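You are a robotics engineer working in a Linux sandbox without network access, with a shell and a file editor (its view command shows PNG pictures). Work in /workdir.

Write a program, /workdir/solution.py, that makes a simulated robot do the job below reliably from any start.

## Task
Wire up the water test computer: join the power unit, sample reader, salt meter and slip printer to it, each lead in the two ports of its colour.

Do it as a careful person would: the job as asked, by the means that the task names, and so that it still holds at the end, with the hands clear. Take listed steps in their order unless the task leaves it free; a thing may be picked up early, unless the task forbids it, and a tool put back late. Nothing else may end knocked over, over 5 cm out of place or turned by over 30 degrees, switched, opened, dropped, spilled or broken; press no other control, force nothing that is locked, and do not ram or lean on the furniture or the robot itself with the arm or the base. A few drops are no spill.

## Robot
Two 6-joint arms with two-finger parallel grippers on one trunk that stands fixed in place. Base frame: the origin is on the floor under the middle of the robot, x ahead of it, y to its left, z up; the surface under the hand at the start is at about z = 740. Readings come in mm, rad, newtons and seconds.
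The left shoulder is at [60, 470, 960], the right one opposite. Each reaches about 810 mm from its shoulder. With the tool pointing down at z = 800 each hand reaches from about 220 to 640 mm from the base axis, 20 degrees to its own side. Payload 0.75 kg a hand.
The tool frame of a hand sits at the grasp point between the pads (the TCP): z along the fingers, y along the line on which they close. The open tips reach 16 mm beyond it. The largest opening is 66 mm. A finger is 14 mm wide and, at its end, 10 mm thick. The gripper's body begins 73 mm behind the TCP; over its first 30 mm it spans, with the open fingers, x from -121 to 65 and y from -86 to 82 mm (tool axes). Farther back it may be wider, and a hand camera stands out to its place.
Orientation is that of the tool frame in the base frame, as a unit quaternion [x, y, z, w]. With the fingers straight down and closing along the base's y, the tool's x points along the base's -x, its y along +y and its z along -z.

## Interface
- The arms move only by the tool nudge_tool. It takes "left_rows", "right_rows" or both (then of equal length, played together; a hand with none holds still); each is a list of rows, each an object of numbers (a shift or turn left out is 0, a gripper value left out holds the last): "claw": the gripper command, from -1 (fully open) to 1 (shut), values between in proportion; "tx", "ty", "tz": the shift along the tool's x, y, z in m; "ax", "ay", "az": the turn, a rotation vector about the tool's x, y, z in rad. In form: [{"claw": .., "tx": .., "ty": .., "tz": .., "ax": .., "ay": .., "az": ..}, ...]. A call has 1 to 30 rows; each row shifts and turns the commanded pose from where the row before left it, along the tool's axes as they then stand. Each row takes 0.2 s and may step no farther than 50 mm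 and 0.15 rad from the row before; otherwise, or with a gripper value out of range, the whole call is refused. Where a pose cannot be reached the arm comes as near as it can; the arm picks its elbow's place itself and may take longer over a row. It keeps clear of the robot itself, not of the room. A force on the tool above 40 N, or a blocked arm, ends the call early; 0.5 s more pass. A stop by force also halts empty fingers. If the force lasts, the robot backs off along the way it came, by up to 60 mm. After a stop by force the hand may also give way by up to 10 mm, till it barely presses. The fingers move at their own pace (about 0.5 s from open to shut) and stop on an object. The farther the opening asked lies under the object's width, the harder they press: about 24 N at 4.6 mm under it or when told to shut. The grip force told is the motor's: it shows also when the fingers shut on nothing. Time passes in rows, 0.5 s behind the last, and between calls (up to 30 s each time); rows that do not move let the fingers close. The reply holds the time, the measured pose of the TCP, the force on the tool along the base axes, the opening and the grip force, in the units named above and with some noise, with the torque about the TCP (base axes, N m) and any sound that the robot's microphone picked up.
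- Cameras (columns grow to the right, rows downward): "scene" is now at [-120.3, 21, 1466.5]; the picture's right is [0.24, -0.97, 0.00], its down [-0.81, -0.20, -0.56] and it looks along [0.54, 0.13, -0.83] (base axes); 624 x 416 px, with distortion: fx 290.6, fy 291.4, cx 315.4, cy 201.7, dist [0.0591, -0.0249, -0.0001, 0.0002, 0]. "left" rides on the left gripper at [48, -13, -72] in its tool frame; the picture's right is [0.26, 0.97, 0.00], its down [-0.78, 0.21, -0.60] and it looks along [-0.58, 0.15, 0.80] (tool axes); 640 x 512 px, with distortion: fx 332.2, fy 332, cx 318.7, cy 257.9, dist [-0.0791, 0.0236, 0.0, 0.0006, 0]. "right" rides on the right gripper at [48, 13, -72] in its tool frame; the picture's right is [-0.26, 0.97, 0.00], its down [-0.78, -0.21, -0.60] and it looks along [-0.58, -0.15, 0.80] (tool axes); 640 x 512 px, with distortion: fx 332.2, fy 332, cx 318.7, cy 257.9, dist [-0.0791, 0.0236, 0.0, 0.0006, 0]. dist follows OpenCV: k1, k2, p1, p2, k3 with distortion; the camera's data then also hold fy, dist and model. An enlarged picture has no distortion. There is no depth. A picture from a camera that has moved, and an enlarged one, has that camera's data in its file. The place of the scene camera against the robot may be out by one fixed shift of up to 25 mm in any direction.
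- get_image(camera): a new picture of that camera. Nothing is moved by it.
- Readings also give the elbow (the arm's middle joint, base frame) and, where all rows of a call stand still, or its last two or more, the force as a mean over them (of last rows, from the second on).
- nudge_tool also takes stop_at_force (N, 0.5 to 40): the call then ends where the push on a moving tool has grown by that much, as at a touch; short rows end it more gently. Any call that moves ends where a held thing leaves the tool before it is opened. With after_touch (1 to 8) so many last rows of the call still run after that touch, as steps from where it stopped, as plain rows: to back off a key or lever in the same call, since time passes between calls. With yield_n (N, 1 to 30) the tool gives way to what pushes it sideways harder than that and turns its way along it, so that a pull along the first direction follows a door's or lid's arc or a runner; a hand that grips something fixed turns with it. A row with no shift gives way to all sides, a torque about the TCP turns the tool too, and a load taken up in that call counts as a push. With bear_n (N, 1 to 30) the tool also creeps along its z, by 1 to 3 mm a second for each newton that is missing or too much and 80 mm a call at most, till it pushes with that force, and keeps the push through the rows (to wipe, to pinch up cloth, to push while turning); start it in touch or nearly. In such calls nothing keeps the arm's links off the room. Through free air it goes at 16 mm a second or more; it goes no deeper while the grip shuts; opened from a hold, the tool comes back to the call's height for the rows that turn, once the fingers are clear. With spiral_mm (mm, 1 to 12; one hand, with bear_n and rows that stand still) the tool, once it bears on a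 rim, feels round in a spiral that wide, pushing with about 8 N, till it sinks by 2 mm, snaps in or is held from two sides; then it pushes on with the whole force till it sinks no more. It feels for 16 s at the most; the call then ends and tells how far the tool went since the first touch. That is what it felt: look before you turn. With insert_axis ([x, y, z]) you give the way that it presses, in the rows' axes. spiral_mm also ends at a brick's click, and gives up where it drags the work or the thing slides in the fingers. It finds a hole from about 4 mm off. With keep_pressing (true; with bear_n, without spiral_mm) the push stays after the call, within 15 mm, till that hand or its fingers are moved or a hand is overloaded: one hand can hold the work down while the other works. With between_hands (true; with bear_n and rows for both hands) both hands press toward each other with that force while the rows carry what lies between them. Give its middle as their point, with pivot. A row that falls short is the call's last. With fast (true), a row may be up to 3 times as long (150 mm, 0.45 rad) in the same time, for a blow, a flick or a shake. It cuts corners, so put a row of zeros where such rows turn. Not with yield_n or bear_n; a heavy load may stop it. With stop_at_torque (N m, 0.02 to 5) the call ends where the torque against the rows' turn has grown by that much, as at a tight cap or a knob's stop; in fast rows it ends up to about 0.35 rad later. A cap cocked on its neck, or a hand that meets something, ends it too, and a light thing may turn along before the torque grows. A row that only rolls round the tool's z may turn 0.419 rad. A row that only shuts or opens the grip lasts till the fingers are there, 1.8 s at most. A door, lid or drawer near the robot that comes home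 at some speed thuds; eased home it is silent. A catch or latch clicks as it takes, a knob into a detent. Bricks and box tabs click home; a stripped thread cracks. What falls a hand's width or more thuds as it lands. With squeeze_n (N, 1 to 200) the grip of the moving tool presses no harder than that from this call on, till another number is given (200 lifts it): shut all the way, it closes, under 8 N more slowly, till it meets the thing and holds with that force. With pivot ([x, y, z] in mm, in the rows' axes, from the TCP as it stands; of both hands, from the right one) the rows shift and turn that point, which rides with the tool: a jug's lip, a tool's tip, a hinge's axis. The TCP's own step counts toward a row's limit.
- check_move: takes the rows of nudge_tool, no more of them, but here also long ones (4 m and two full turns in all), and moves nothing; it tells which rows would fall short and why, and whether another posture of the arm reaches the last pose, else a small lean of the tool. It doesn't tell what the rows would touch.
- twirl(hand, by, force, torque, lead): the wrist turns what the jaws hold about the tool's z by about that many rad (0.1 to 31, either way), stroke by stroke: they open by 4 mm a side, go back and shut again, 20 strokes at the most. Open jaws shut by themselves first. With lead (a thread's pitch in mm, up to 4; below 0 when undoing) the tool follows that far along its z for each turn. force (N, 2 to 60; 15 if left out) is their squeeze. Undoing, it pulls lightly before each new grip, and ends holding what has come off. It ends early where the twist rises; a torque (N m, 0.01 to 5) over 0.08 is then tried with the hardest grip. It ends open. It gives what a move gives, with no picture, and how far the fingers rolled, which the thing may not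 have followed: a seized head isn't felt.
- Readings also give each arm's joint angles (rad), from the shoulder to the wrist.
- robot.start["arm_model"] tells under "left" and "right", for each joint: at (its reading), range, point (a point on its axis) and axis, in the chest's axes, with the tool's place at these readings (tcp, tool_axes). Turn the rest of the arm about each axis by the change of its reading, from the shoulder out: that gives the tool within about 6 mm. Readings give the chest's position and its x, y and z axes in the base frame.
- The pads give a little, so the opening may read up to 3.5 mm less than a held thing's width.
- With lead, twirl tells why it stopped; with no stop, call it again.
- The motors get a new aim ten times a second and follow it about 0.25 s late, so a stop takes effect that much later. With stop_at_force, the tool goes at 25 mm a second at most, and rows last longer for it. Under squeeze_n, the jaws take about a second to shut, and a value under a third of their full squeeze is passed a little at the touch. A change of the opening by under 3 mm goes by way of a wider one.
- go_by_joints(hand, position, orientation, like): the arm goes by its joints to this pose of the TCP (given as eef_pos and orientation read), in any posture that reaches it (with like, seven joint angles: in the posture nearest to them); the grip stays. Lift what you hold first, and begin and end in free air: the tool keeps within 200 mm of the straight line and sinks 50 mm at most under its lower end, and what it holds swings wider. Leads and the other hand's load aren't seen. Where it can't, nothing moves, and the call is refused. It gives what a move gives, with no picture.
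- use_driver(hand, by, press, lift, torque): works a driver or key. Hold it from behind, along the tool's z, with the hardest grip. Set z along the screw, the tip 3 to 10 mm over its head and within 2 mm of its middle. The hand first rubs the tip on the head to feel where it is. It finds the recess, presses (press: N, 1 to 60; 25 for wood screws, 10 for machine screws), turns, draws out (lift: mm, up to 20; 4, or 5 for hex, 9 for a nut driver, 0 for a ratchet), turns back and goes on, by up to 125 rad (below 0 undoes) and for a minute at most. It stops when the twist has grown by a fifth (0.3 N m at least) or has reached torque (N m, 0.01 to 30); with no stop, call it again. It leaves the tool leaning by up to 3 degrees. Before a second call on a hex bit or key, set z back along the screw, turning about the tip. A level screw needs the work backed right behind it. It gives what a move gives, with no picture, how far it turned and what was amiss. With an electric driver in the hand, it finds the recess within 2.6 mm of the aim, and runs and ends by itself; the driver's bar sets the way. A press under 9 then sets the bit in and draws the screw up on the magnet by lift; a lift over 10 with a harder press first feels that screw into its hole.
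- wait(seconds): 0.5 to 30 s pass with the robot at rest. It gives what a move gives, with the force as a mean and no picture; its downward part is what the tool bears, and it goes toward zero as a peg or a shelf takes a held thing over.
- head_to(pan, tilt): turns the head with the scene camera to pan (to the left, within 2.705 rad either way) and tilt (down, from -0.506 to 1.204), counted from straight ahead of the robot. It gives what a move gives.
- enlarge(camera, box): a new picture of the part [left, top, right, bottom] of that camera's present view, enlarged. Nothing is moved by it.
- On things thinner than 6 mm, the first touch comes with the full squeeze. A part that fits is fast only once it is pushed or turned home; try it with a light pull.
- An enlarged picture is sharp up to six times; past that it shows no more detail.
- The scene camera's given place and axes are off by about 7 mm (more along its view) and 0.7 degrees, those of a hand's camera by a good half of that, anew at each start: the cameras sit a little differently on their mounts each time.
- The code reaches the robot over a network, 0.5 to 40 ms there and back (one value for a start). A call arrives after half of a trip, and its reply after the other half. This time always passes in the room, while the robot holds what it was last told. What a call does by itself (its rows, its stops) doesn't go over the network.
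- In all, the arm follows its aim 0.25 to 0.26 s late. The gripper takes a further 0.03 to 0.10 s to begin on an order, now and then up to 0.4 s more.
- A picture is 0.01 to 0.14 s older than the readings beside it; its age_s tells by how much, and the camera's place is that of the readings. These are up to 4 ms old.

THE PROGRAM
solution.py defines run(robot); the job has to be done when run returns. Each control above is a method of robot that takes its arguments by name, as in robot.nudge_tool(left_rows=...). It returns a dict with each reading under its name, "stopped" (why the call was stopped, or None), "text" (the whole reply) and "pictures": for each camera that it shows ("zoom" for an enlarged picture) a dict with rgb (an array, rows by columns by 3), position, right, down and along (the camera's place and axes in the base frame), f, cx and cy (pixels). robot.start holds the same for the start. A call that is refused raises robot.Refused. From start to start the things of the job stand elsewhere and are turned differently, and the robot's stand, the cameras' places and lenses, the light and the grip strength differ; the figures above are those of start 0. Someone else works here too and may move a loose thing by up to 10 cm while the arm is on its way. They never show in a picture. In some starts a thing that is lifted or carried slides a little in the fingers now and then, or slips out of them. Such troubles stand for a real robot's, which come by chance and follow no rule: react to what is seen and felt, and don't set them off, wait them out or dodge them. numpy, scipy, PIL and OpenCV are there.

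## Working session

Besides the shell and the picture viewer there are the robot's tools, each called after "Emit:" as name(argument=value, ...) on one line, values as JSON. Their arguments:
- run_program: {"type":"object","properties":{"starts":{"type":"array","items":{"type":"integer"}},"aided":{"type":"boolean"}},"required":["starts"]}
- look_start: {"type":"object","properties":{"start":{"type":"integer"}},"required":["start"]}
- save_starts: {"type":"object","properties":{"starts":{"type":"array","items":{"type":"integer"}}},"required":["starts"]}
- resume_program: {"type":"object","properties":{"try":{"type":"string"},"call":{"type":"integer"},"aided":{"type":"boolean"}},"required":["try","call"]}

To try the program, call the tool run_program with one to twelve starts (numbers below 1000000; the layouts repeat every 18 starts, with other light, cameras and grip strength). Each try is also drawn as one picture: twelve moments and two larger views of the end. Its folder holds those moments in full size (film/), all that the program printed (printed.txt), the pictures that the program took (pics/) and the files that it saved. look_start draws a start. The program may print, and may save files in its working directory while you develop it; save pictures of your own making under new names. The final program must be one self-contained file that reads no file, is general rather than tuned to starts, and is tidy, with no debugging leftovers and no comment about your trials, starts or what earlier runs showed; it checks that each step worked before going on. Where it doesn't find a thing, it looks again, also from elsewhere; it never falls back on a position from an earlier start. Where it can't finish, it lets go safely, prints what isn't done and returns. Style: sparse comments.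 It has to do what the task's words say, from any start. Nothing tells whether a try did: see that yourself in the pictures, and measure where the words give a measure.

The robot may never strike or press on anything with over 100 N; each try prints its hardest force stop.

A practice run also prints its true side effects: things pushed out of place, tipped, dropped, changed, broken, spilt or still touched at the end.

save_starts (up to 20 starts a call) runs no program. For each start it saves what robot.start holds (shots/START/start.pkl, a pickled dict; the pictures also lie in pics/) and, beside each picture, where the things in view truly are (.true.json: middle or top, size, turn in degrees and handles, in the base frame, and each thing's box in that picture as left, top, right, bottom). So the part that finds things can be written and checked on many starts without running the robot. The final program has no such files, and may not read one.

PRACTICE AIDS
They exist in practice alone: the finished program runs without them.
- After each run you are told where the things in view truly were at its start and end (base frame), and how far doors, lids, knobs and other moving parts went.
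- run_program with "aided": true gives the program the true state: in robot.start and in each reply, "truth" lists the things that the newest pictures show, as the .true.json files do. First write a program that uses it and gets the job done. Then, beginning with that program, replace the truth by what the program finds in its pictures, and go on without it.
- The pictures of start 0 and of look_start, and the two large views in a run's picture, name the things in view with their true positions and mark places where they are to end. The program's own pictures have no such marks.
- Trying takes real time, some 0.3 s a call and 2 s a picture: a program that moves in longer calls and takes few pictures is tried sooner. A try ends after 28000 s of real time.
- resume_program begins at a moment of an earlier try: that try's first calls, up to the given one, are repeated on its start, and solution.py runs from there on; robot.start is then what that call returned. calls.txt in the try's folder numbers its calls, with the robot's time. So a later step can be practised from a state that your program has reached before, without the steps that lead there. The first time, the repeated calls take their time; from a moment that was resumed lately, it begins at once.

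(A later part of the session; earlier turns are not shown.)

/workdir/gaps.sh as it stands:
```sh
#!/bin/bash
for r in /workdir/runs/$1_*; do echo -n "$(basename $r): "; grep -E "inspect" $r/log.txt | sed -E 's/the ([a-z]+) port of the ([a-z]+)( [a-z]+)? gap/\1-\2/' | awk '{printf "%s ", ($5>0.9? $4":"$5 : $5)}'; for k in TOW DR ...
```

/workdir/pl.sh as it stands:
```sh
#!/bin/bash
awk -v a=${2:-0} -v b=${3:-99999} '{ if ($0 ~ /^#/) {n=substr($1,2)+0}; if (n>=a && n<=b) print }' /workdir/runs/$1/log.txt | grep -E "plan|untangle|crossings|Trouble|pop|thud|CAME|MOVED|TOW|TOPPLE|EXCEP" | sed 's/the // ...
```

Emit:
run_program(starts=[205,223,182,185,189,193,194,181])

```text
start 205: the program ran to its end; ended at 755 s after 568 calls; force stops 0; side effects: none; picture: runs/040_start205/film.png
truly, at the start (base frame, mm): blue lead middle [254.0, 195.0, 743.0]; blue plug middle [367.0, 282.0, 747.0], turned -85.0 degrees; blue plug middle [380.0, 129.0, 747.0], turned -85.0 degrees; black lead middle [173.0, 86.0, 744.0]; black plug middle [294.0, 154.0, 748.0], turned -96.0 degrees; black plug middle [291.0, -2.0, 747.0], turned -97.0 degrees; yellow lead middle [220.0, 39.0, 743.0]; yellow plug middle [364.0, 28.0, 747.0], turned -126.0 degrees; yellow plug middle [272.0, -95.0, 747.0], turned -127.0 degrees; red lead middle [118.0, -272.0, 739.0]; red plug middle [249.0, -212.0, 747.0], turned -97.0 degrees; red plug middle [230.0, -364.0, 747.0], turned -97.0 degrees; test computer middle [505.0, 0.0, 877.0], turned -90.0 degrees; salt meter middle [490.0, -231.0, 780.0], turned -95.0 degrees; slip printer middle [496.0, -382.0, 805.0], turned -93.0 degrees; sample reader middle [492.0, 248.0, 791.0], turned -87.0 degrees
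truly, at the end (base frame, mm): blue lead middle [305.0, 104.0, 756.0]; blue plug middle [401.0, 243.0, 779.0], turned -87.0 degrees; blue plug middle [414.0, -30.0, 780.0], turned -92.0 degrees; black lead middle [315.0, 243.0, 759.0]; black plug middle [403.0, 400.0, 780.0], turned -90.0 degrees; black plug middle [415.0, 93.0, 780.0], turned -90.0 degrees; yellow lead middle [314.0, -236.0, 759.0]; yellow plug middle [417.0, -93.0, 780.0], turned -89.0 degrees; yellow plug middle [415.0, -379.0, 780.0], turned -92.0 degrees; red lead middle [301.0, -96.0, 756.0]; red plug middle [417.0, 31.0, 780.0], turned -90.0 degrees; red plug middle [403.0, -223.0, 780.0], turned -95.0 degrees; power unit middle [493.0, 399.0, 783.0], turned -91.0 degrees; slip printer middle [503.0, -382.0, 805.0], turned -92.0 degrees; reagent tablet box middle [250.0, 690.0, 748.0], turned 7.0 degrees; sample reader middle [492.0, 248.0, 791.0], turned -87.0 degrees
Trouble: the blue plug lies otherwise than it seemed.
All four leads are plugged in.

start 223: the program ran to its end; ended at 688 s after 506 calls; force stops 0; side effects: none; picture: runs/040_start223/film.png
truly, at the start (base frame, mm): blue lead middle [254.0, 195.0, 743.0]; blue plug middle [367.0, 282.0, 747.0], turned -85.0 degrees; blue plug middle [380.0, 129.0, 747.0], turned -85.0 degrees; black lead middle [173.0, 86.0, 744.0]; black plug middle [294.0, 154.0, 748.0], turned -96.0 degrees; black plug middle [291.0, -2.0, 747.0], turned -97.0 degrees; yellow lead middle [220.0, 39.0, 743.0]; yellow plug middle [364.0, 28.0, 747.0], turned -126.0 degrees; yellow plug middle [272.0, -95.0, 747.0], turned -127.0 degrees; red lead middle [118.0, -272.0, 739.0]; red plug middle [249.0, -212.0, 747.0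], turned -97.0 degrees; red plug middle [230.0, -364.0, 747.0], turned -97.0 degrees; salt meter middle [490.0, -231.0, 780.0], turned -95.0 degrees; sample reader middle [492.0, 248.0, 791.0], turned -87.0 degrees; test computer middle [505.0, 0.0, 877.0], turned -90.0 degrees; slip printer middle [496.0, -382.0, 805.0], turned -93.0 degrees
truly, at the end (base frame, mm): blue lead middle [305.0, 105.0, 756.0]; blue plug middle [401.0, 243.0, 780.0], turned -87.0 degrees; blue plug middle [414.0, -30.0, 780.0], turned -93.0 degrees; black lead middle [315.0, 245.0, 760.0]; black plug middle [403.0, 400.0, 780.0], turned -90.0 degrees; black plug middle [415.0, 93.0, 779.0], turned -90.0 degrees; yellow lead middle [310.0, -236.0, 759.0]; yellow plug middle [416.0, -93.0, 780.0], turned -89.0 degrees; yellow plug middle [408.0, -378.0, 780.0], turned -93.0 degrees; red lead middle [302.0, -98.0, 757.0]; red plug middle [417.0, 31.0, 780.0], turned -90.0 degrees; red plug middle [404.0, -226.0, 780.0], turned -94.0 degrees; slip printer middle [496.0, -382.0, 805.0], turned -93.0 degrees; power unit middle [493.0, 399.0, 783.0], turned -91.0 degrees; reagent tablet box middle [250.0, 690.0, 748.0], turned 7.0 degrees; sample reader middle [492.0, 248.0, 791.0], turned -87.0 degrees
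Trouble: the blue plug lies otherwise than it seemed.
All four leads are plugged in.

start 182: the program ran to its end; ended at 603 s after 458 calls; force stops 0; side effects: none; picture: runs/040_start182/film.png
truly, at the start (base frame, mm): blue lead middle [210.0, 312.0, 743.0]; blue plug middle [324.0, 399.0, 747.0], turned -85.0 degrees; blue plug middle [336.0, 245.0, 747.0], turned -85.0 degrees; black lead middle [239.0, 22.0, 744.0]; black plug middle [367.0, 87.0, 747.0], turned -96.0 degrees; black plug middle [351.0, -66.0, 747.0], turned -95.0 degrees; yellow lead middle [255.0, -72.0, 743.0]; yellow plug middle [388.0, -16.0, 747.0], turned -99.0 degrees; yellow plug middle [363.0, -168.0, 747.0], turned -99.0 degrees; red lead middle [249.0, -307.0, 743.0]; red plug middle [370.0, -227.0, 747.0], turned -89.0 degrees; red plug middle [373.0, -381.0, 747.0], turned -89.0 degrees; sample reader middle [543.0, 245.0, 791.0], turned -87.0 degrees; test computer middle [552.0, 9.0, 877.0], turned -90.0 degrees; salt meter middle [528.0, -221.0, 780.0], turned -93.0 degrees; slip printer middle [536.0, -376.0, 805.0], turned -96.0 degrees
truly, at the end (base frame, mm): blue lead middle [352.0, 109.0, 757.0]; blue plug middle [453.0, 240.0, 780.0], turned -87.0 degrees; blue plug middle [461.0, -22.0, 781.0], turned -92.0 degrees; black lead middle [356.0, 247.0, 759.0]; black plug middle [445.0, 407.0, 781.0], turned -81.0 degrees; black plug middle [461.0, 102.0, 780.0], turned -91.0 degrees; yellow lead middle [352.0, -220.0, 760.0]; yellow plug middle [464.0, -85.0, 780.0], turned -89.0 degrees; yellow plug middle [447.0, -368.0, 780.0], turned -96.0 degrees; red lead middle [343.0, -87.0, 758.0]; red plug middle [464.0, 39.0, 780.0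], turned -89.0 degrees; red plug middle [440.0, -217.0, 780.0], turned -93.0 degrees; reagent tablet box middle [300.0, 690.0, 748.0], turned 7.0 degrees; power unit middle [535.0, 419.0, 783.0], turned -83.0 degrees; slip printer middle [536.0, -376.0, 805.0], turned -96.0 degrees; sample reader middle [543.0, 245.0, 791.0], turned -87.0 degrees
truly, parts that move: white mailer right inner wall turns from 90 (shut) to 0 (open) degrees: 0 at the start, 0 to 0 on the way, 0 at the end
Trouble: the plug slipped out of the fingers.
All four leads are plugged in.

start 185: the program ran to its end; ended at 654 s after 518 calls; force stops 0; side effects: none; picture: runs/040_start185/film.png
truly, at the start (base frame, mm): blue lead middle [267.0, 357.0, 743.0]; blue plug middle [382.0, 443.0, 747.0], turned -86.0 degrees; blue plug middle [392.0, 289.0, 747.0], turned -86.0 degrees; black lead middle [336.0, 257.0, 743.0]; black plug middle [479.0, 265.0, 747.0], turned -120.0 degrees; black plug middle [403.0, 131.0, 747.0], turned -120.0 degrees; yellow lead middle [298.0, -73.0, 743.0]; yellow plug middle [404.0, 25.0, 747.0], turned -80.0 degrees; yellow plug middle [432.0, -127.0, 747.0], turned -80.0 degrees; red lead middle [306.0, -280.0, 743.0]; red plug middle [414.0, -183.0, 747.0], turned -80.0 degrees; red plug middle [440.0, -335.0, 747.0], turned -80.0 degrees; test computer middle [598.0, 47.0, 877.0], turned -88.0 degrees; sample reader middle [605.0, 288.0, 791.0], turned -90.0 degrees; salt meter middle [595.0, -179.0, 780.0], turned -91.0 degrees
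truly, at the end (base frame, mm): blue lead middle [409.0, 152.0, 758.0]; blue plug middle [514.0, 288.0, 780.0], turned -90.0 degrees; blue plug middle [508.0, 13.0, 780.0], turned -88.0 degrees; black lead middle [397.0, 275.0, 756.0]; black plug middle [488.0, 427.0, 780.0], turned -83.0 degrees; black plug middle [504.0, 137.0, 780.0], turned -88.0 degrees; yellow lead middle [399.0, -186.0, 758.0]; yellow plug middle [512.0, -49.0, 780.0], turned -88.0 degrees; yellow plug middle [492.0, -331.0, 780.0], turned -91.0 degrees; red lead middle [405.0, -61.0, 758.0]; red plug middle [509.0, 75.0, 780.0], turned -88.0 degrees; red plug middle [515.0, -187.0, 780.0], turned -88.0 degrees; reagent tablet box middle [350.0, 740.0, 748.0], turned 7.0 degrees; power unit middle [578.0, 436.0, 783.0], turned -84.0 degrees; slip printer middle [581.0, -333.0, 805.0], turned -91.0 degrees; sample reader middle [605.0, 288.0, 791.0], turned -90.0 degrees
All four leads are plugged in.

start 189: the program ran to its end; ended at 600 s after 457 calls; force stops 0; side effects: none; picture: runs/040_start189/film.png
truly, at the start (base frame, mm): blue lead middle [328.0, 405.0, 743.0]; blue plug middle [430.0, 505.0, 747.0], turned -78.0 degrees; blue plug middle [461.0, 354.0, 747.0], turned -78.0 degrees; black lead middle [356.0, 121.0, 744.0]; black plug middle [422.0, 249.0, 747.0], turned -60.0 degrees; black plug middle [498.0, 116.0, 747.0], turned -61.0 degrees; yellow lead middle [373.0, 4.0, 744.0]; yellow plug middle [502.0, 67.0, 748.0], turned -97.0 degrees; yellow plug middle [486.0, -86.0, 747.0], turned -96.0 degrees; red lead middle [334.0, -246.0, 743.0]; red plug middle [444.0, -152.0, 747.0], turned -82.0 degrees; red plug middle [466.0, -305.0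, 747.0], turned -82.0 degrees; sample reader middle [635.0, 341.0, 791.0], turned -87.0 degrees; power unit middle [656.0, 491.0, 783.0], turned -90.0 degrees; salt meter middle [626.0, -123.0, 780.0], turned -89.0 degrees; test computer middle [637.0, 102.0, 877.0], turned -84.0 degrees
truly, at the end (base frame, mm): blue lead middle [446.0, 197.0, 757.0]; blue plug middle [545.0, 337.0, 780.0], turned -87.0 degrees; blue plug middle [550.0, 63.0, 780.0], turned -86.0 degrees; black lead middle [458.0, 339.0, 760.0]; black plug middle [565.0, 491.0, 780.0], turned -90.0 degrees; black plug middle [538.0, 186.0, 780.0], turned -86.0 degrees; yellow lead middle [451.0, -146.0, 761.0]; yellow plug middle [559.0, 0.0, 780.0], turned -84.0 degrees; yellow plug middle [548.0, -287.0, 781.0], turned -85.0 degrees; red lead middle [433.0, -7.0, 757.0]; red plug middle [547.0, 124.0, 780.0], turned -84.0 degrees; red plug middle [538.0, -125.0, 780.0], turned -89.0 degrees; reagent tablet box middle [400.0, 790.0, 748.0], turned 7.0 degrees; power unit middle [656.0, 491.0, 783.0], turned -90.0 degrees; sample reader middle [635.0, 341.0, 791.0], turned -87.0 degrees; slip printer middle [637.0, -279.0, 805.0], turned -85.0 degrees
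truly, parts that move: white mailer right inner wall turns from 90 (shut) to 0 (open) degrees: 0 at the start, 0 to 0 on the way, 0 at the end
All four leads are plugged in.

start 193: the program ran to its end; ended at 655 s after 496 calls; force stops 0; side effects: none; picture: runs/040_start193/film.png
truly, at the start (base frame, mm): blue lead middle [249.0, 338.0, 743.0]; blue plug middle [368.0, 417.0, 747.0], turned -89.0 degrees; blue plug middle [370.0, 263.0, 747.0], turned -89.0 degrees; black lead middle [253.0, 119.0, 744.0]; black plug middle [402.0, 142.0, 747.0], turned -113.0 degrees; black plug middle [326.0, 7.0, 747.0], turned -112.0 degrees; yellow lead middle [237.0, 53.0, 743.0]; yellow plug middle [379.0, 81.0, 747.0], turned -110.0 degrees; yellow plug middle [324.0, -63.0, 747.0], turned -111.0 degrees; red lead middle [280.0, -157.0, 743.0]; red plug middle [420.0, -119.0, 747.0], turned -107.0 degrees; red plug middle [375.0, -266.0, 747.0], turned -107.0 degrees; sample reader middle [541.0, 236.0, 791.0], turned -91.0 degrees; salt meter middle [547.0, -206.0, 780.0], turned -90.0 degrees; test computer middle [551.0, 6.0, 877.0], turned -89.0 degrees; slip printer middle [555.0, -376.0, 805.0], turned -90.0 degrees
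truly, at the end (base frame, mm): blue lead middle [351.0, 108.0, 756.0]; blue plug middle [450.0, 238.0, 779.0], turned -90.0 degrees; blue plug middle [460.0, -26.0, 780.0], turned -91.0 degrees; black lead middle [365.0, 250.0, 759.0]; black plug middle [460.0, 403.0, 780.0], turned -92.0 degrees; black plug middle [460.0, 98.0, 780.0], turned -90.0 degrees; yellow lead middle [364.0, -234.0, 759.0]; yellow plug middle [464.0, -89.0, 780.0], turned -89.0 degrees; yellow plug middle [467.0, -377.0, 780.0], turned -90.0 degrees; red lead middle [354.0, -89.0, 758.0]; red plug middle [463.0, 36.0, 780.0], turned -89.0 degrees; red plug middle [466.0, -210.0, 780.0], turned -89.0 degrees; reagent tablet box middle [300.0, 690.0, 748.0], turned 7.0 degrees; power unit middle [551.0, 398.0, 783.0], turned -93.0 degrees; slip printer middle [556.0, -376.0, 805.0], turned -90.0 degrees; sample reader middle [541.0, 236.0, 791.0], turned -91.0 degrees
truly, parts that move: white mailer right inner wall turns from 90 (shut) to 0 (open) degrees: 0 at the start, 0 to 0 on the way, 0 at the end
All four leads are plugged in.

start 194: the program ran to its end; ended at 544 s after 414 calls; force stops 0; side effects: none; picture: runs/040_start194/film.png
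truly, at the start (base frame, mm): blue lead middle [302.0, 380.0, 743.0]; blue plug middle [406.0, 479.0, 747.0], turned -79.0 degrees; blue plug middle [435.0, 327.0, 747.0], turned -79.0 degrees; black lead middle [268.0, 113.0, 744.0]; black plug middle [391.0, 185.0, 747.0], turned -91.0 degrees; black plug middle [386.0, 31.0, 747.0], turned -95.0 degrees; yellow lead middle [323.0, 18.0, 743.0]; yellow plug middle [442.0, 100.0, 747.0], turned -88.0 degrees; yellow plug middle [449.0, -54.0, 747.0], turned -87.0 degrees; red lead middle [308.0, -292.0, 743.0]; red plug middle [378.0, -165.0, 747.0], turned -61.0 degrees; red plug middle [453.0, -300.0, 747.0], turned -61.0 degrees; salt meter middle [590.0, -124.0, 780.0], turned -89.0 degrees; test computer middle [597.0, 102.0, 877.0], turned -93.0 degrees; slip printer middle [605.0, -276.0, 805.0], turned -90.0 degrees; sample reader middle [600.0, 347.0, 791.0], turned -86.0 degrees
truly, at the end (base frame, mm): blue lead middle [402.0, 211.0, 757.0]; blue plug middle [510.0, 340.0, 780.0], turned -85.0 degrees; blue plug middle [504.0, 77.0, 781.0], turned -95.0 degrees; black lead middle [411.0, 345.0, 759.0]; black plug middle [508.0, 498.0, 780.0], turned -81.0 degrees; black plug middle [512.0, 200.0, 780.0], turned -94.0 degrees; yellow lead middle [410.0, -130.0, 759.0]; yellow plug middle [503.0, 14.0, 780.0], turned -92.0 degrees; yellow plug middle [516.0, -276.0, 780.0], turned -90.0 degrees; red lead middle [400.0, 7.0, 758.0]; red plug middle [511.0, 138.0, 780.0], turned -93.0 degrees; red plug middle [502.0, -125.0, 780.0], turned -89.0 degrees; power unit middle [597.0, 513.0, 783.0], turned -81.0 degrees; sample reader middle [600.0, 347.0, 791.0], turned -86.0 degrees; reagent tablet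 box middle [350.0, 790.0, 748.0], turned 7.0 degrees; slip printer middle [605.0, -276.0, 805.0], turned -90.0 degrees
truly, parts that move: white mailer right inner wall turns from 90 (shut) to 0 (open) degrees: 0 at the start, 0 to 0 on the way, 0 at the end
All four leads are plugged in.

start 181: the program ran to its end; ended at 834 s after 638 calls; force stops 1, the hardest at 40 N; side effects: none; picture: runs/040_start181/film.png
truly, at the start (base frame, mm): blue lead middle [264.0, 435.0, 743.0]; blue plug middle [396.0, 491.0, 747.0], turned -100.0 degrees; blue plug middle [370.0, 339.0, 747.0], turned -100.0 degrees; black lead middle [285.0, 62.0, 744.0]; black plug middle [391.0, 155.0, 747.0], turned -82.0 degrees; black plug middle [418.0, 4.0, 747.0], turned -82.0 degrees; yellow lead middle [256.0, 14.0, 743.0]; yellow plug middle [397.0, 51.0, 747.0], turned -107.0 degrees; yellow plug middle [349.0, -96.0, 747.0], turned -108.0 degrees; red lead middle [287.0, -207.0, 743.0]; red plug middle [415.0, -139.0, 747.0], turned -94.0 degrees; red plug middle [403.0, -293.0, 747.0], turned -94.0 degrees; test computer middle [546.0, 98.0, 877.0], turned -92.0 degrees; sample reader middle [549.0, 330.0, 791.0], turned -91.0 degrees; salt meter middle [550.0, -128.0, 780.0], turned -94.0 degrees; power unit middle [536.0, 469.0, 783.0], turned -93.0 degrees
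truly, at the end (base frame, mm): blue lead middle [351.0, 204.0, 758.0]; blue plug middle [458.0, 331.0, 780.0], turned -91.0 degrees; blue plug middle [455.0, 69.0, 781.0], turned -92.0 degrees; black lead middle [351.0, 332.0, 758.0]; black plug middle [446.0, 472.0, 781.0], turned -92.0 degrees; black plug middle [459.0, 193.0, 780.0], turned -92.0 degrees; yellow lead middle [346.0, -125.0, 758.0]; yellow plug middle [455.0, 7.0, 780.0], turned -91.0 degrees; yellow plug middle [445.0, -271.0, 780.0], turned -96.0 degrees; red lead middle [281.0, -165.0, 750.0]; red plug middle [463.0, -121.0, 780.0], turned -94.0 degrees; power unit middle [536.0, 469.0, 783.0], turned -92.0 degrees; sample reader middle [549.0, 330.0, 791.0], turned -91.0 degrees; slip printer middle [533.0, -280.0, 805.0], turned -96.0 degrees; reagent tablet box middle [300.0, 790.0, 748.0], turned 7.0 degrees
Trouble: the right arm was stopped: stopped in row 3 (right hand): the force on the tool passed its limit at 40 N (the readings are from after the stop); the commanded pose is now the measured one.
Trouble: the red plug lies otherwise than it seemed.
Trouble: the red plug lies otherwise than it seemed.
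Trouble: the red plug lies otherwise than it seemed.
Trouble: no arm reaches the red plug.
Trouble: no arm reaches the red plug.
Trouble: no arm reaches the red plug.
Trouble: no arm reaches the red plug.
Trouble: no arm reaches the red plug.
Not done: no plug is surely home in the red port of the computer.
```

```bash
cd /workdir; ./gaps.sh 040; grep -E "plan the red|loose red|verify|Trouble|CAME|not moved|plug red" runs/040_start181/log.txt | cut -c1-170 | sed 's/, (0\.[34][0-9], <[^>]*>)//g' | head -60;  ./pl.sh 040_start181 | head -30
```

```text
040_start181: 0.50 0.50 0.40 0.30 0.10 0.50 0.30 | TOW 2 | DRAW 5 
040_start182: 0.40 0.70 0.50 0.20 0.40 0.52 0.40 0.20 
040_start185: 0.50 0.40 0.30 0.40 0.10 0.40 0.50 0.30 | TOW 2 | DRAW 5 | BACK OUT 2 
040_start189: 0.60 0.40 0.50 blue-sample:1.20 blue-sample:1.20 0.80 0.20 0.50 0.50 0.80 | DRAW 3 | BACK OUT 1 
040_start193: 0.20 0.40 0.80 0.10 0.90 0.42 red-salt:1.00 red-salt:1.00 0.40 0.20 | DRAW 6 
040_start194: 0.40 0.40 0.20 0.30 0.20 0.20 0.30 0.20 | DRAW 2 
040_start205: 0.70 0.30 0.50 blue-sample:1.20 blue-sample:1.30 0.60 0.30 0.40 0.40 yellow-slip:1.20 0.30 yellow-slip:1.00 | TOW 1 | DRAW 5 
040_start223: 0.60 0.40 black-computer:1.40 black-computer:1.60 0.80 0.30 0.20 0.70 0.50 0.40 | DRAW 3 
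#38 p2 loose red ((0.98, <412 -134 747 y-3>), (0.96, <402 -289 747 y-3>))
#39 p2 plan the red port of the computer <412 -134 747 y-3> right tilt 26.00 cost 25.58 spot <280 -150 747 y0> wish
#41 p3 plug red 0.91 0.88 [3.3 -7.4 -2.9 -4.6 -1.9 2.8]
#56 p4 loose red ((0.97, <279 -147 747 y0>), (0.96, <402 -289 747 y-3>))
#57 p4 plan the red port of the computer <279 -147 747 y0> right tilt 0.00 cost 15.60 spot <256 -96 747 y0> wish
#59 p5 plug red 0.82 0.92 [3.1 -12.5 -8.0 -3.0 -0.8 5.3]
#73 p6 loose red ((0.96, <260 -88 747 y23>), (0.96, <402 -288 747 y0>))
#91 p8 loose red ((0.97, <260 -88 747 y23>), (0.96, <402 -288 747 y0>))
#92 p8 plan the red port of the salt meter <402 -288 747 y0> right tilt 26.00 cost 0.82 spot None 
#94 p9 plug red 0.75 0.94 [-1.7 -7.2 -3.1 -3.5 0.7 2.7]
#128 p16 loose red ((0.96, <262 -73 747 y29>))
#145 p18 loose red ((0.96, <262 -73 747 y29>))
#178 p26 loose red ((0.96, <262 -73 747 y29>))
#199 p29 loose red ((0.96, <262 -73 747 y29>))
#235 p37 loose red ((0.96, <262 -73 747 y29>))
#269 p45 loose red ((0.96, <262 -73 747 y29>))
#305 p53 loose red ((0.95, <261 -73 747 y29>))
#340 p61 loose red ((0.97, <250 -54 747 y51>))
#375 p69 loose red ((0.97, <250 -54 747 y51>))
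#376 p69 plan the red port of the computer <250 -54 747 y51> right tilt 14.00 cost 11.19 spot <316 12 747 y18> 
#378 p70 plug red 0.93 0.95 [-9.2 -2.1 -9.6 -4.3 1.7 3.2]
#388 p72 plug red 0.96 0.97 [6.5 3.3 -0.9 -4.3 2.0 5.1]
Trouble: the right arm was stopped: stopped in row 3 (right hand): the force on the tool passed its limit at 40 N (the readings are from after the stop); the commanded po
#398 p73 loose red ((0.96, <250 -47 747 y53>))
#399 p73 plan the red port of the computer <250 -47 747 y53> right tilt 14.00 cost 16.91 spot <364 30 747 y0> 
#401 p74 plug red 0.92 0.96 [-8.6 -1.5 -9.6 -4.5 1.8 5.4]
#411 p76 plug red 0.97 0.97 [2.8 9.3 -1.1 -4.1 1.4 4.3]
#422 p78 plug red 0.94 0.97 [20.9 26.3 -2.0 -3.2 0.8 12.4]
Trouble: the red plug lies otherwise than it seemed.
#438 p82 loose red ((0.97, <217 -77 747 y75>), (0.88, <212 -22 747 y69>))
#439 p82 plan the red port of the computer <217 -77 747 y75> right tilt 0.00 cost 24.32 spot <328 66 747 y0> 
#441 p83 plug red 0.88 0.98 [15.4 14.8 -11.7 -3.0 1.3 0.6]
Trouble: the red plug lies otherwise than it seemed.
#457 p87 loose red ((0.97, <216 -78 747 y75>), (0.87, <213 -21 747 y69>))
#458 p87 plan the red port of the computer <216 -78 747 y75> right tilt 0.00 cost 32.37 spot <292 -24 747 y0> 
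#460 p88 plug red 0.88 0.97 [16.6 13.7 -11.8 -3.0 0.9 0.6]
#471 p90 plug red 0.98 0.98 [5.8 6.1 -0.8 -3.2 0.8 6.3]
Trouble: the red plug lies otherwise than it seemed.
#487 p94 loose red ((0.98, <203 -49 747 y81>), (0.86, <208 -16 747 y78>))
Trouble: no arm reaches the red plug.
#508 p98 loose red ((0.98, <203 -49 747 y81>), (0.86, <208 -15 747 y78>))
Trouble: no arm reaches the red plug.
#529 p102 loose red ((0.97, <203 -49 747 y81>), (0.88, <208 -15 747 y78>))
Trouble: no arm reaches the red plug.
#550 p106 loose red ((0.98, <203 -49 747 y81>), (0.88, <208 -15 747 y78>))
Trouble: no arm reaches the red plug.
#571 p110 loose red ((0.98, <203 -49 747 y81>), (0.87, <208 -16 747 y78>))
Trouble: no arm reaches the red plug.
#592 p114 loose red ((0.99, <203 -49 747 y81>), (0.87, <208 -16 747 y78>))
#605 p118 loose red ((0.96, <211 -71 747 y81>), (0.87, <208 -16 747 y75>))
#618 p122 loose red ((0.97, <212 -71 747 y81>), (0.87, <208 -15 747 y78>))
#39 p2 plan red computer <412 -134 y-3> right t26 c25.58 spot <280 -150 y0> wish
#57 p4 plan red computer <279 -147 y0> right t0 c15.60 spot <256 -96 y0> wish
#74 p6 plan yellow slip printer <347 -90 y-18> right t14 c6.21 spot <352 -60 y0> wish
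#92 p8 plan red salt meter <402 -288 y0> right t26 c0.82 
#129 p16 plan blue computer <365 345 y-9> left t14 c9.77 spot <292 192 y-18> wish
#146 p18 plan blue sample reader <391 494 y21> left t14 c0.38 
#182 p27 crossings ((black, [221.5 96.0 743.0]))
#182 p27 untangle (black) 50.09
#183 p27 plan black power unit <388 160 y9> left t14 c8.38 spot <400 246 y18> wish
#199 p29 untangle (black) 47.99
#200 p29 plan black computer <417 8 y0> left t20 c0.02 
#236 p37 plan black power unit <393 245 y-18> left t14 c3.06 
#270 p45 plan yellow computer <393 56 y-18> left t38 c2.15 
#306 p53 plan yellow slip printer <351 -54 y3> right t20 c0.02 
#341 p61 plan blue computer <294 188 y-33> left t14 c3.31 
#376 p69 plan red computer <250 -54 y51> right t14 c11.19 spot <316 12 y18> 
Trouble: right arm was stopped: STOP 40 N 
#399 p73 plan red computer <250 -47 y53> right t14 c16.91 spot <364 30 y0> 
#417 p77 TOW
Trouble: red plug lies otherwise than it seemed.
#439 p82 plan red computer <217 -77 y75> right t0 c24.32 spot <328 66 y0> 
Trouble: red plug lies otherwise than it seemed.
#458 p87 plan red computer <216 -78 y75> right t0 c32.37 spot <292 -24 y0> 
#466 p89 TOW
Trouble: red plug lies otherwise than it seemed.
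Trouble: no arm reaches red plug.
Trouble: no arm reaches red plug.
Trouble: no arm reaches red plug.
Trouble: no arm reaches red plug.
Trouble: no arm reaches red plug.
```

```bash
cd /workdir; cat lf.sh; cat sq.py | head -30
```

```text
#!/bin/bash
# lf.sh run from to [extra regex to drop]
awk -v a=${2:-0} -v b=${3:-99999} '{ if ($0 ~ /^#/) {n=substr($1,2)+0}; if (n>=a && n<=b) print }' /workdir/runs/$1/log.txt | grep -v -E "^#[0-9]+ p[0-9]+ (front|calibration|stand|ports|${4:-zzz}) " | sed "s/(the readings.*//; s/'stops so far[^']*', //; s/the //g; s/stopped in row . (\(left\|right\) hand): force on tool passed its limit at/STOP/" | cut -c1-${W:-130}
# sq.py run [from to]: top-down strips of the surveys before each plan
from ba import *
run=sys.argv[1]; a,b=(int(x) for x in sys.argv[2:4]) if len(sys.argv)>2 else (0,9999)
ims=[];last=None
def strip2(call):
    ns=sorted(int(f.split('/s')[-1][:-4]) for f in glob.glob(f'runs/{run}/dbg/s*.pkl')); ns=[n for n in ns if n<call][-3:]
    vs=[View(pickle.load(open(f'runs/{run}/dbg/s{n:03d}.pkl','rb'))) for n in ns]
    P=np.stack(np.meshgrid(np.arange(X+50,X-290,-2.),np.arange(Y+490,Y-470,-2.),[748],indexing='ij'),-1)[:,:,0]
    out=np.zeros(P.shape[:2]+(3,),np.float32)
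    for v in vs:
        im=cv2.remap(v.rgb,v.project(P).astype(np.float32),None,cv2.INTER_LINEAR); m=cv2.erode((im.min(2)>0).astype(np.uint8),np.ones((3,3)))>0; out[m]=im[m]
    return ns[0],(255*(np.clip(out[...,::-1],0,255)/255)**0.65).astype(np.uint8).copy()
L=open(f'runs/{run}/log.txt').read().split('\n')
p=np.array(re.findall(r'<(\S+) (\S+) \S+ y',[l for l in L if ' ports (' in l][0]),float); X=np.median(p[:,0]); Y=np.median(p[:,1])
px=lambda x,y:(int((Y+490-y)/2),int((X+50-x)/2))
for l in L:
    if ' plan ' not in l: continue
    c=int(l.split()[0][1:])
    if not a<=c<=b: continue
    n,im=strip2(c)
    if n==last: ims.pop()
    last=n; q=np.array(re.findall(r'<(\S+) (\S+) \S+ y',l),float); w=l.split()
    cv2.circle(im,px(*q[0]),12,(0,255,0),1)
    if len(q)>1: cv2.arrowedLine(im,px(*q[0]),px(*q[1]),(0,255,0),1,tipLength=.1)
    cv2.putText(im,f'{c} {w[4]} {w[8][:5]}',(3,165),0,.5,(0,255,255),1); ims.append(im)
mont('v/m.png',ims[:18],3,1)
```

```bash
cd /workdir && wc -l src/*.py && W=170 ./lf.sh 040_start181 330 490 | head -120
```

```text
  124 src/a_geom.py
  514 src/b_vision.py
  228 src/c_arm.py
  237 src/d_bench.py
  415 src/e_hands.py
  293 src/f_job.py
   92 src/z_debug.py
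 1903 total
#330 p61 seat [11.4 0.1 -0.9] [-18.5 -4.7 1.3] False
#331 p61 !! ['heard: snap']
#331 p61 seat [12.6 -0.3 -1.1] [-19.6 -5.8 0.8] True
#332 p61 seat [14.1 -0.2 -0.8] [-20.1 -6.9 3.6] True
#333 p61 seat [14.1 -0.1 -0.9] [-23.7 -8.2 5.3] True
#340 p61 loose blue ((0.97, <294 188 747 y-33>))
#340 p61 loose red ((0.97, <250 -54 747 y51>))
#341 p61 plan blue port of computer <294 188 747 y-33> left tilt 14.00 cost 3.31 spot None 
#343 p62 plug blue 0.95 0.98 [-1.6 6.1 -3.4 1.2 0.2 -2.8]
#345 p63 plug2 [0.0 0.0 0.0 1.4 1.6 -0.0] 0.99 clutter (0, 0, 0, 0, 0, 0, 0, 0, 0, 0, 0, 0, 0, 0)
#347 p63 miss [0.1 -0.4 0.1]
#348 p63 grip -5.00 0 17.20
#350 p64 held [1.4 -0.1 0.5 0.2 -1.2 0.0] 0.98 57
#351 p65 port [1.9 3.8 -0.6 1.1 -1.5 -3.9] 0.94 93
#353 p66 held [0.0 0.0 -0.0 0.1 0.2 0.1] 0.99 57 0.13
#353 p66 near [-1.0 -0.2 -0.7 -0.1 0.8 0.6] 0.93 107 tip [-19.8 -2.1 1.5 -0.1 -0.6 -0.3]
#355 p67 held [0.0 0.0 -0.0 0.0 0.1 0.1] 0.97 58 0.12
#355 p67 near [-0.3 0.4 0.1 0.1 1.4 0.2] 0.97 76 tip [-7.5 -0.5 -0.0 -0.4 -1.4 -0.1]
#357 p68 held [0.1 0.0 -0.1 0.1 -0.2 0.0] 0.99 58 0.10
#357 p68 near [-0.7 -0.2 -0.0 -0.2 -0.3 0.0] 1.00 58 tip [-0.6 -0.2 -0.7 0.1 0.4 -0.2]
#358 p68 enter [2.5 -0.4 0.4] [-14.8 14.9 1.2]
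#359 p68 enter [3.6 -0.6 -0.4] [-12.4 11.5 4.4]
#360 p68 enter [4.4 -0.6 -0.3] [-20.6 21.5 5.4]
#361 p68 enter [4.8 -0.5 -0.3] [-21.5 21.3 6.4]
#362 p68 enter [5.9 -0.2 -0.4] [-22.2 22.6 5.5]
#363 p69 held [0.1 0.1 -0.3 -0.0 1.1 -0.1] 0.99 58 0.83
#363 p69 near [0.2 -0.3 0.2 -0.0 -0.4 0.2] 1.00 37 tip [5.7 0.1 -0.6 0.5 0.8 0.3]
#364 p69 seat [7.1 0.0 -0.7] [-4.5 -4.1 5.7] False
#365 p69 seat [7.9 0.4 -0.8] [-10.3 1.8 3.7] False
#366 p69 !! ['heard: snap']
#366 p69 seat [10.0 0.2 -0.6] [-12.0 3.3 2.5] True
#367 p69 seat [10.3 0.2 -0.7] [-11.2 3.1 2.1] True
#368 p69 seat [10.5 0.2 -0.6] [-17.6 11.9 1.5] True
#375 p69 loose red ((0.97, <250 -54 747 y51>))
#376 p69 plan red port of computer <250 -54 747 y51> right tilt 14.00 cost 11.19 spot <316 12 747 y18> 
#378 p70 plug red 0.93 0.95 [-9.2 -2.1 -9.6 -4.3 1.7 3.2]
#380 p71 plug2 [0.0 0.0 0.0 -3.1 1.2 0.0] 0.98 clutter (0, 0, 0, 0, 0, 0, 0, 0, 0, 0, 0, 0, 0, 0)
#382 p71 miss [2.1 1.8 6.7]
#384 p71 grip -3.00 0 0.10
#388 p72 plug red 0.96 0.97 [6.5 3.3 -0.9 -4.3 2.0 5.1]
#390 p73 plug2 [0.0 0.0 0.0 -3.1 1.5 0.0] 0.98 clutter (0, 0, 0, 0, 0, 0, 0, 0, 0, 0, 0, 0, 0, 0)
#392 p73 !! ['STOP 40 N 
Trouble: right arm was stopped: STOP 40 N 
#398 p73 loose red ((0.96, <250 -47 747 y53>))
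#399 p73 plan red port of computer <250 -47 747 y53> right tilt 14.00 cost 16.91 spot <364 30 747 y0> 
#401 p74 plug red 0.92 0.96 [-8.6 -1.5 -9.6 -4.5 1.8 5.4]
#403 p75 plug2 [0.0 0.0 0.0 -3.0 1.6 0.0] 0.98 clutter (0, 0, 0, 0, 0, 0, 0, 0, 0, 0, 0, 0, 0, 0)
#405 p75 miss [2.2 1.0 6.9]
#407 p75 grip -3.00 0 0.00
#411 p76 plug red 0.97 0.97 [2.8 9.3 -1.1 -4.1 1.4 4.3]
#413 p77 plug2 [0.0 0.0 0.0 -3.2 1.2 0.0] 0.98 clutter (0, 0, 0, 0, 0, 0, 0, 0, 0, 0, 0, 0, 0, 0)
#415 p77 miss [1.1 0.1 6.2]
#417 p77 grip 3.00 0 3.50
#417 p77 TOW
#422 p78 plug red 0.94 0.97 [20.9 26.3 -2.0 -3.2 0.8 12.4]
Trouble: red plug lies otherwise than it seemed.
#438 p82 loose red ((0.97, <217 -77 747 y75>), (0.88, <212 -22 747 y69>), (0.41, <285 -249 747 y18>))
#439 p82 plan red port of computer <217 -77 747 y75> right tilt 0.00 cost 24.32 spot <328 66 747 y0> 
#441 p83 plug red 0.88 0.98 [15.4 14.8 -11.7 -3.0 1.3 0.6]
Trouble: red plug lies otherwise than it seemed.
#457 p87 loose red ((0.97, <216 -78 747 y75>), (0.87, <213 -21 747 y69>), (0.41, <285 -246 747 y23>))
#458 p87 plan red port of computer <216 -78 747 y75> right tilt 0.00 cost 32.37 spot <292 -24 747 y0> 
#460 p88 plug red 0.88 0.97 [16.6 13.7 -11.8 -3.0 0.9 0.6]
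#462 p89 plug2 [0.0 0.0 0.0 -3.0 1.0 0.0] 0.98 clutter (0, 0, 0, 0, 0, 0, 0, 0, 0, 0, 0, 0, 0, 0)
#464 p89 miss [1.4 -2.8 7.0]
#466 p89 grip 7.00 0 3.50
#466 p89 TOW
#471 p90 plug red 0.98 0.98 [5.8 6.1 -0.8 -3.2 0.8 6.3]
Trouble: red plug lies otherwise than it seemed.
#487 p94 loose red ((0.98, <203 -49 747 y81>), (0.86, <208 -16 747 y78>), (0.41, <285 -248 747 y21>))
#488 p94 check right hand would fall short: row 3, 4, 5, 6 (row 3: arm would meet robot's body; short by 28.0 mm and 0.087 rad; another p
#489 p94 check right hand would fall short: row 3, 4, 5, 6 (row 3: arm would meet robot's body; short by 27.0 mm and 0.087 rad; another p
#490 p94 check left hand would fall short: row 3, 4, 5 (row 3: arm would meet robot's body; short by 37.0 mm and 0.122 rad; another postu
```

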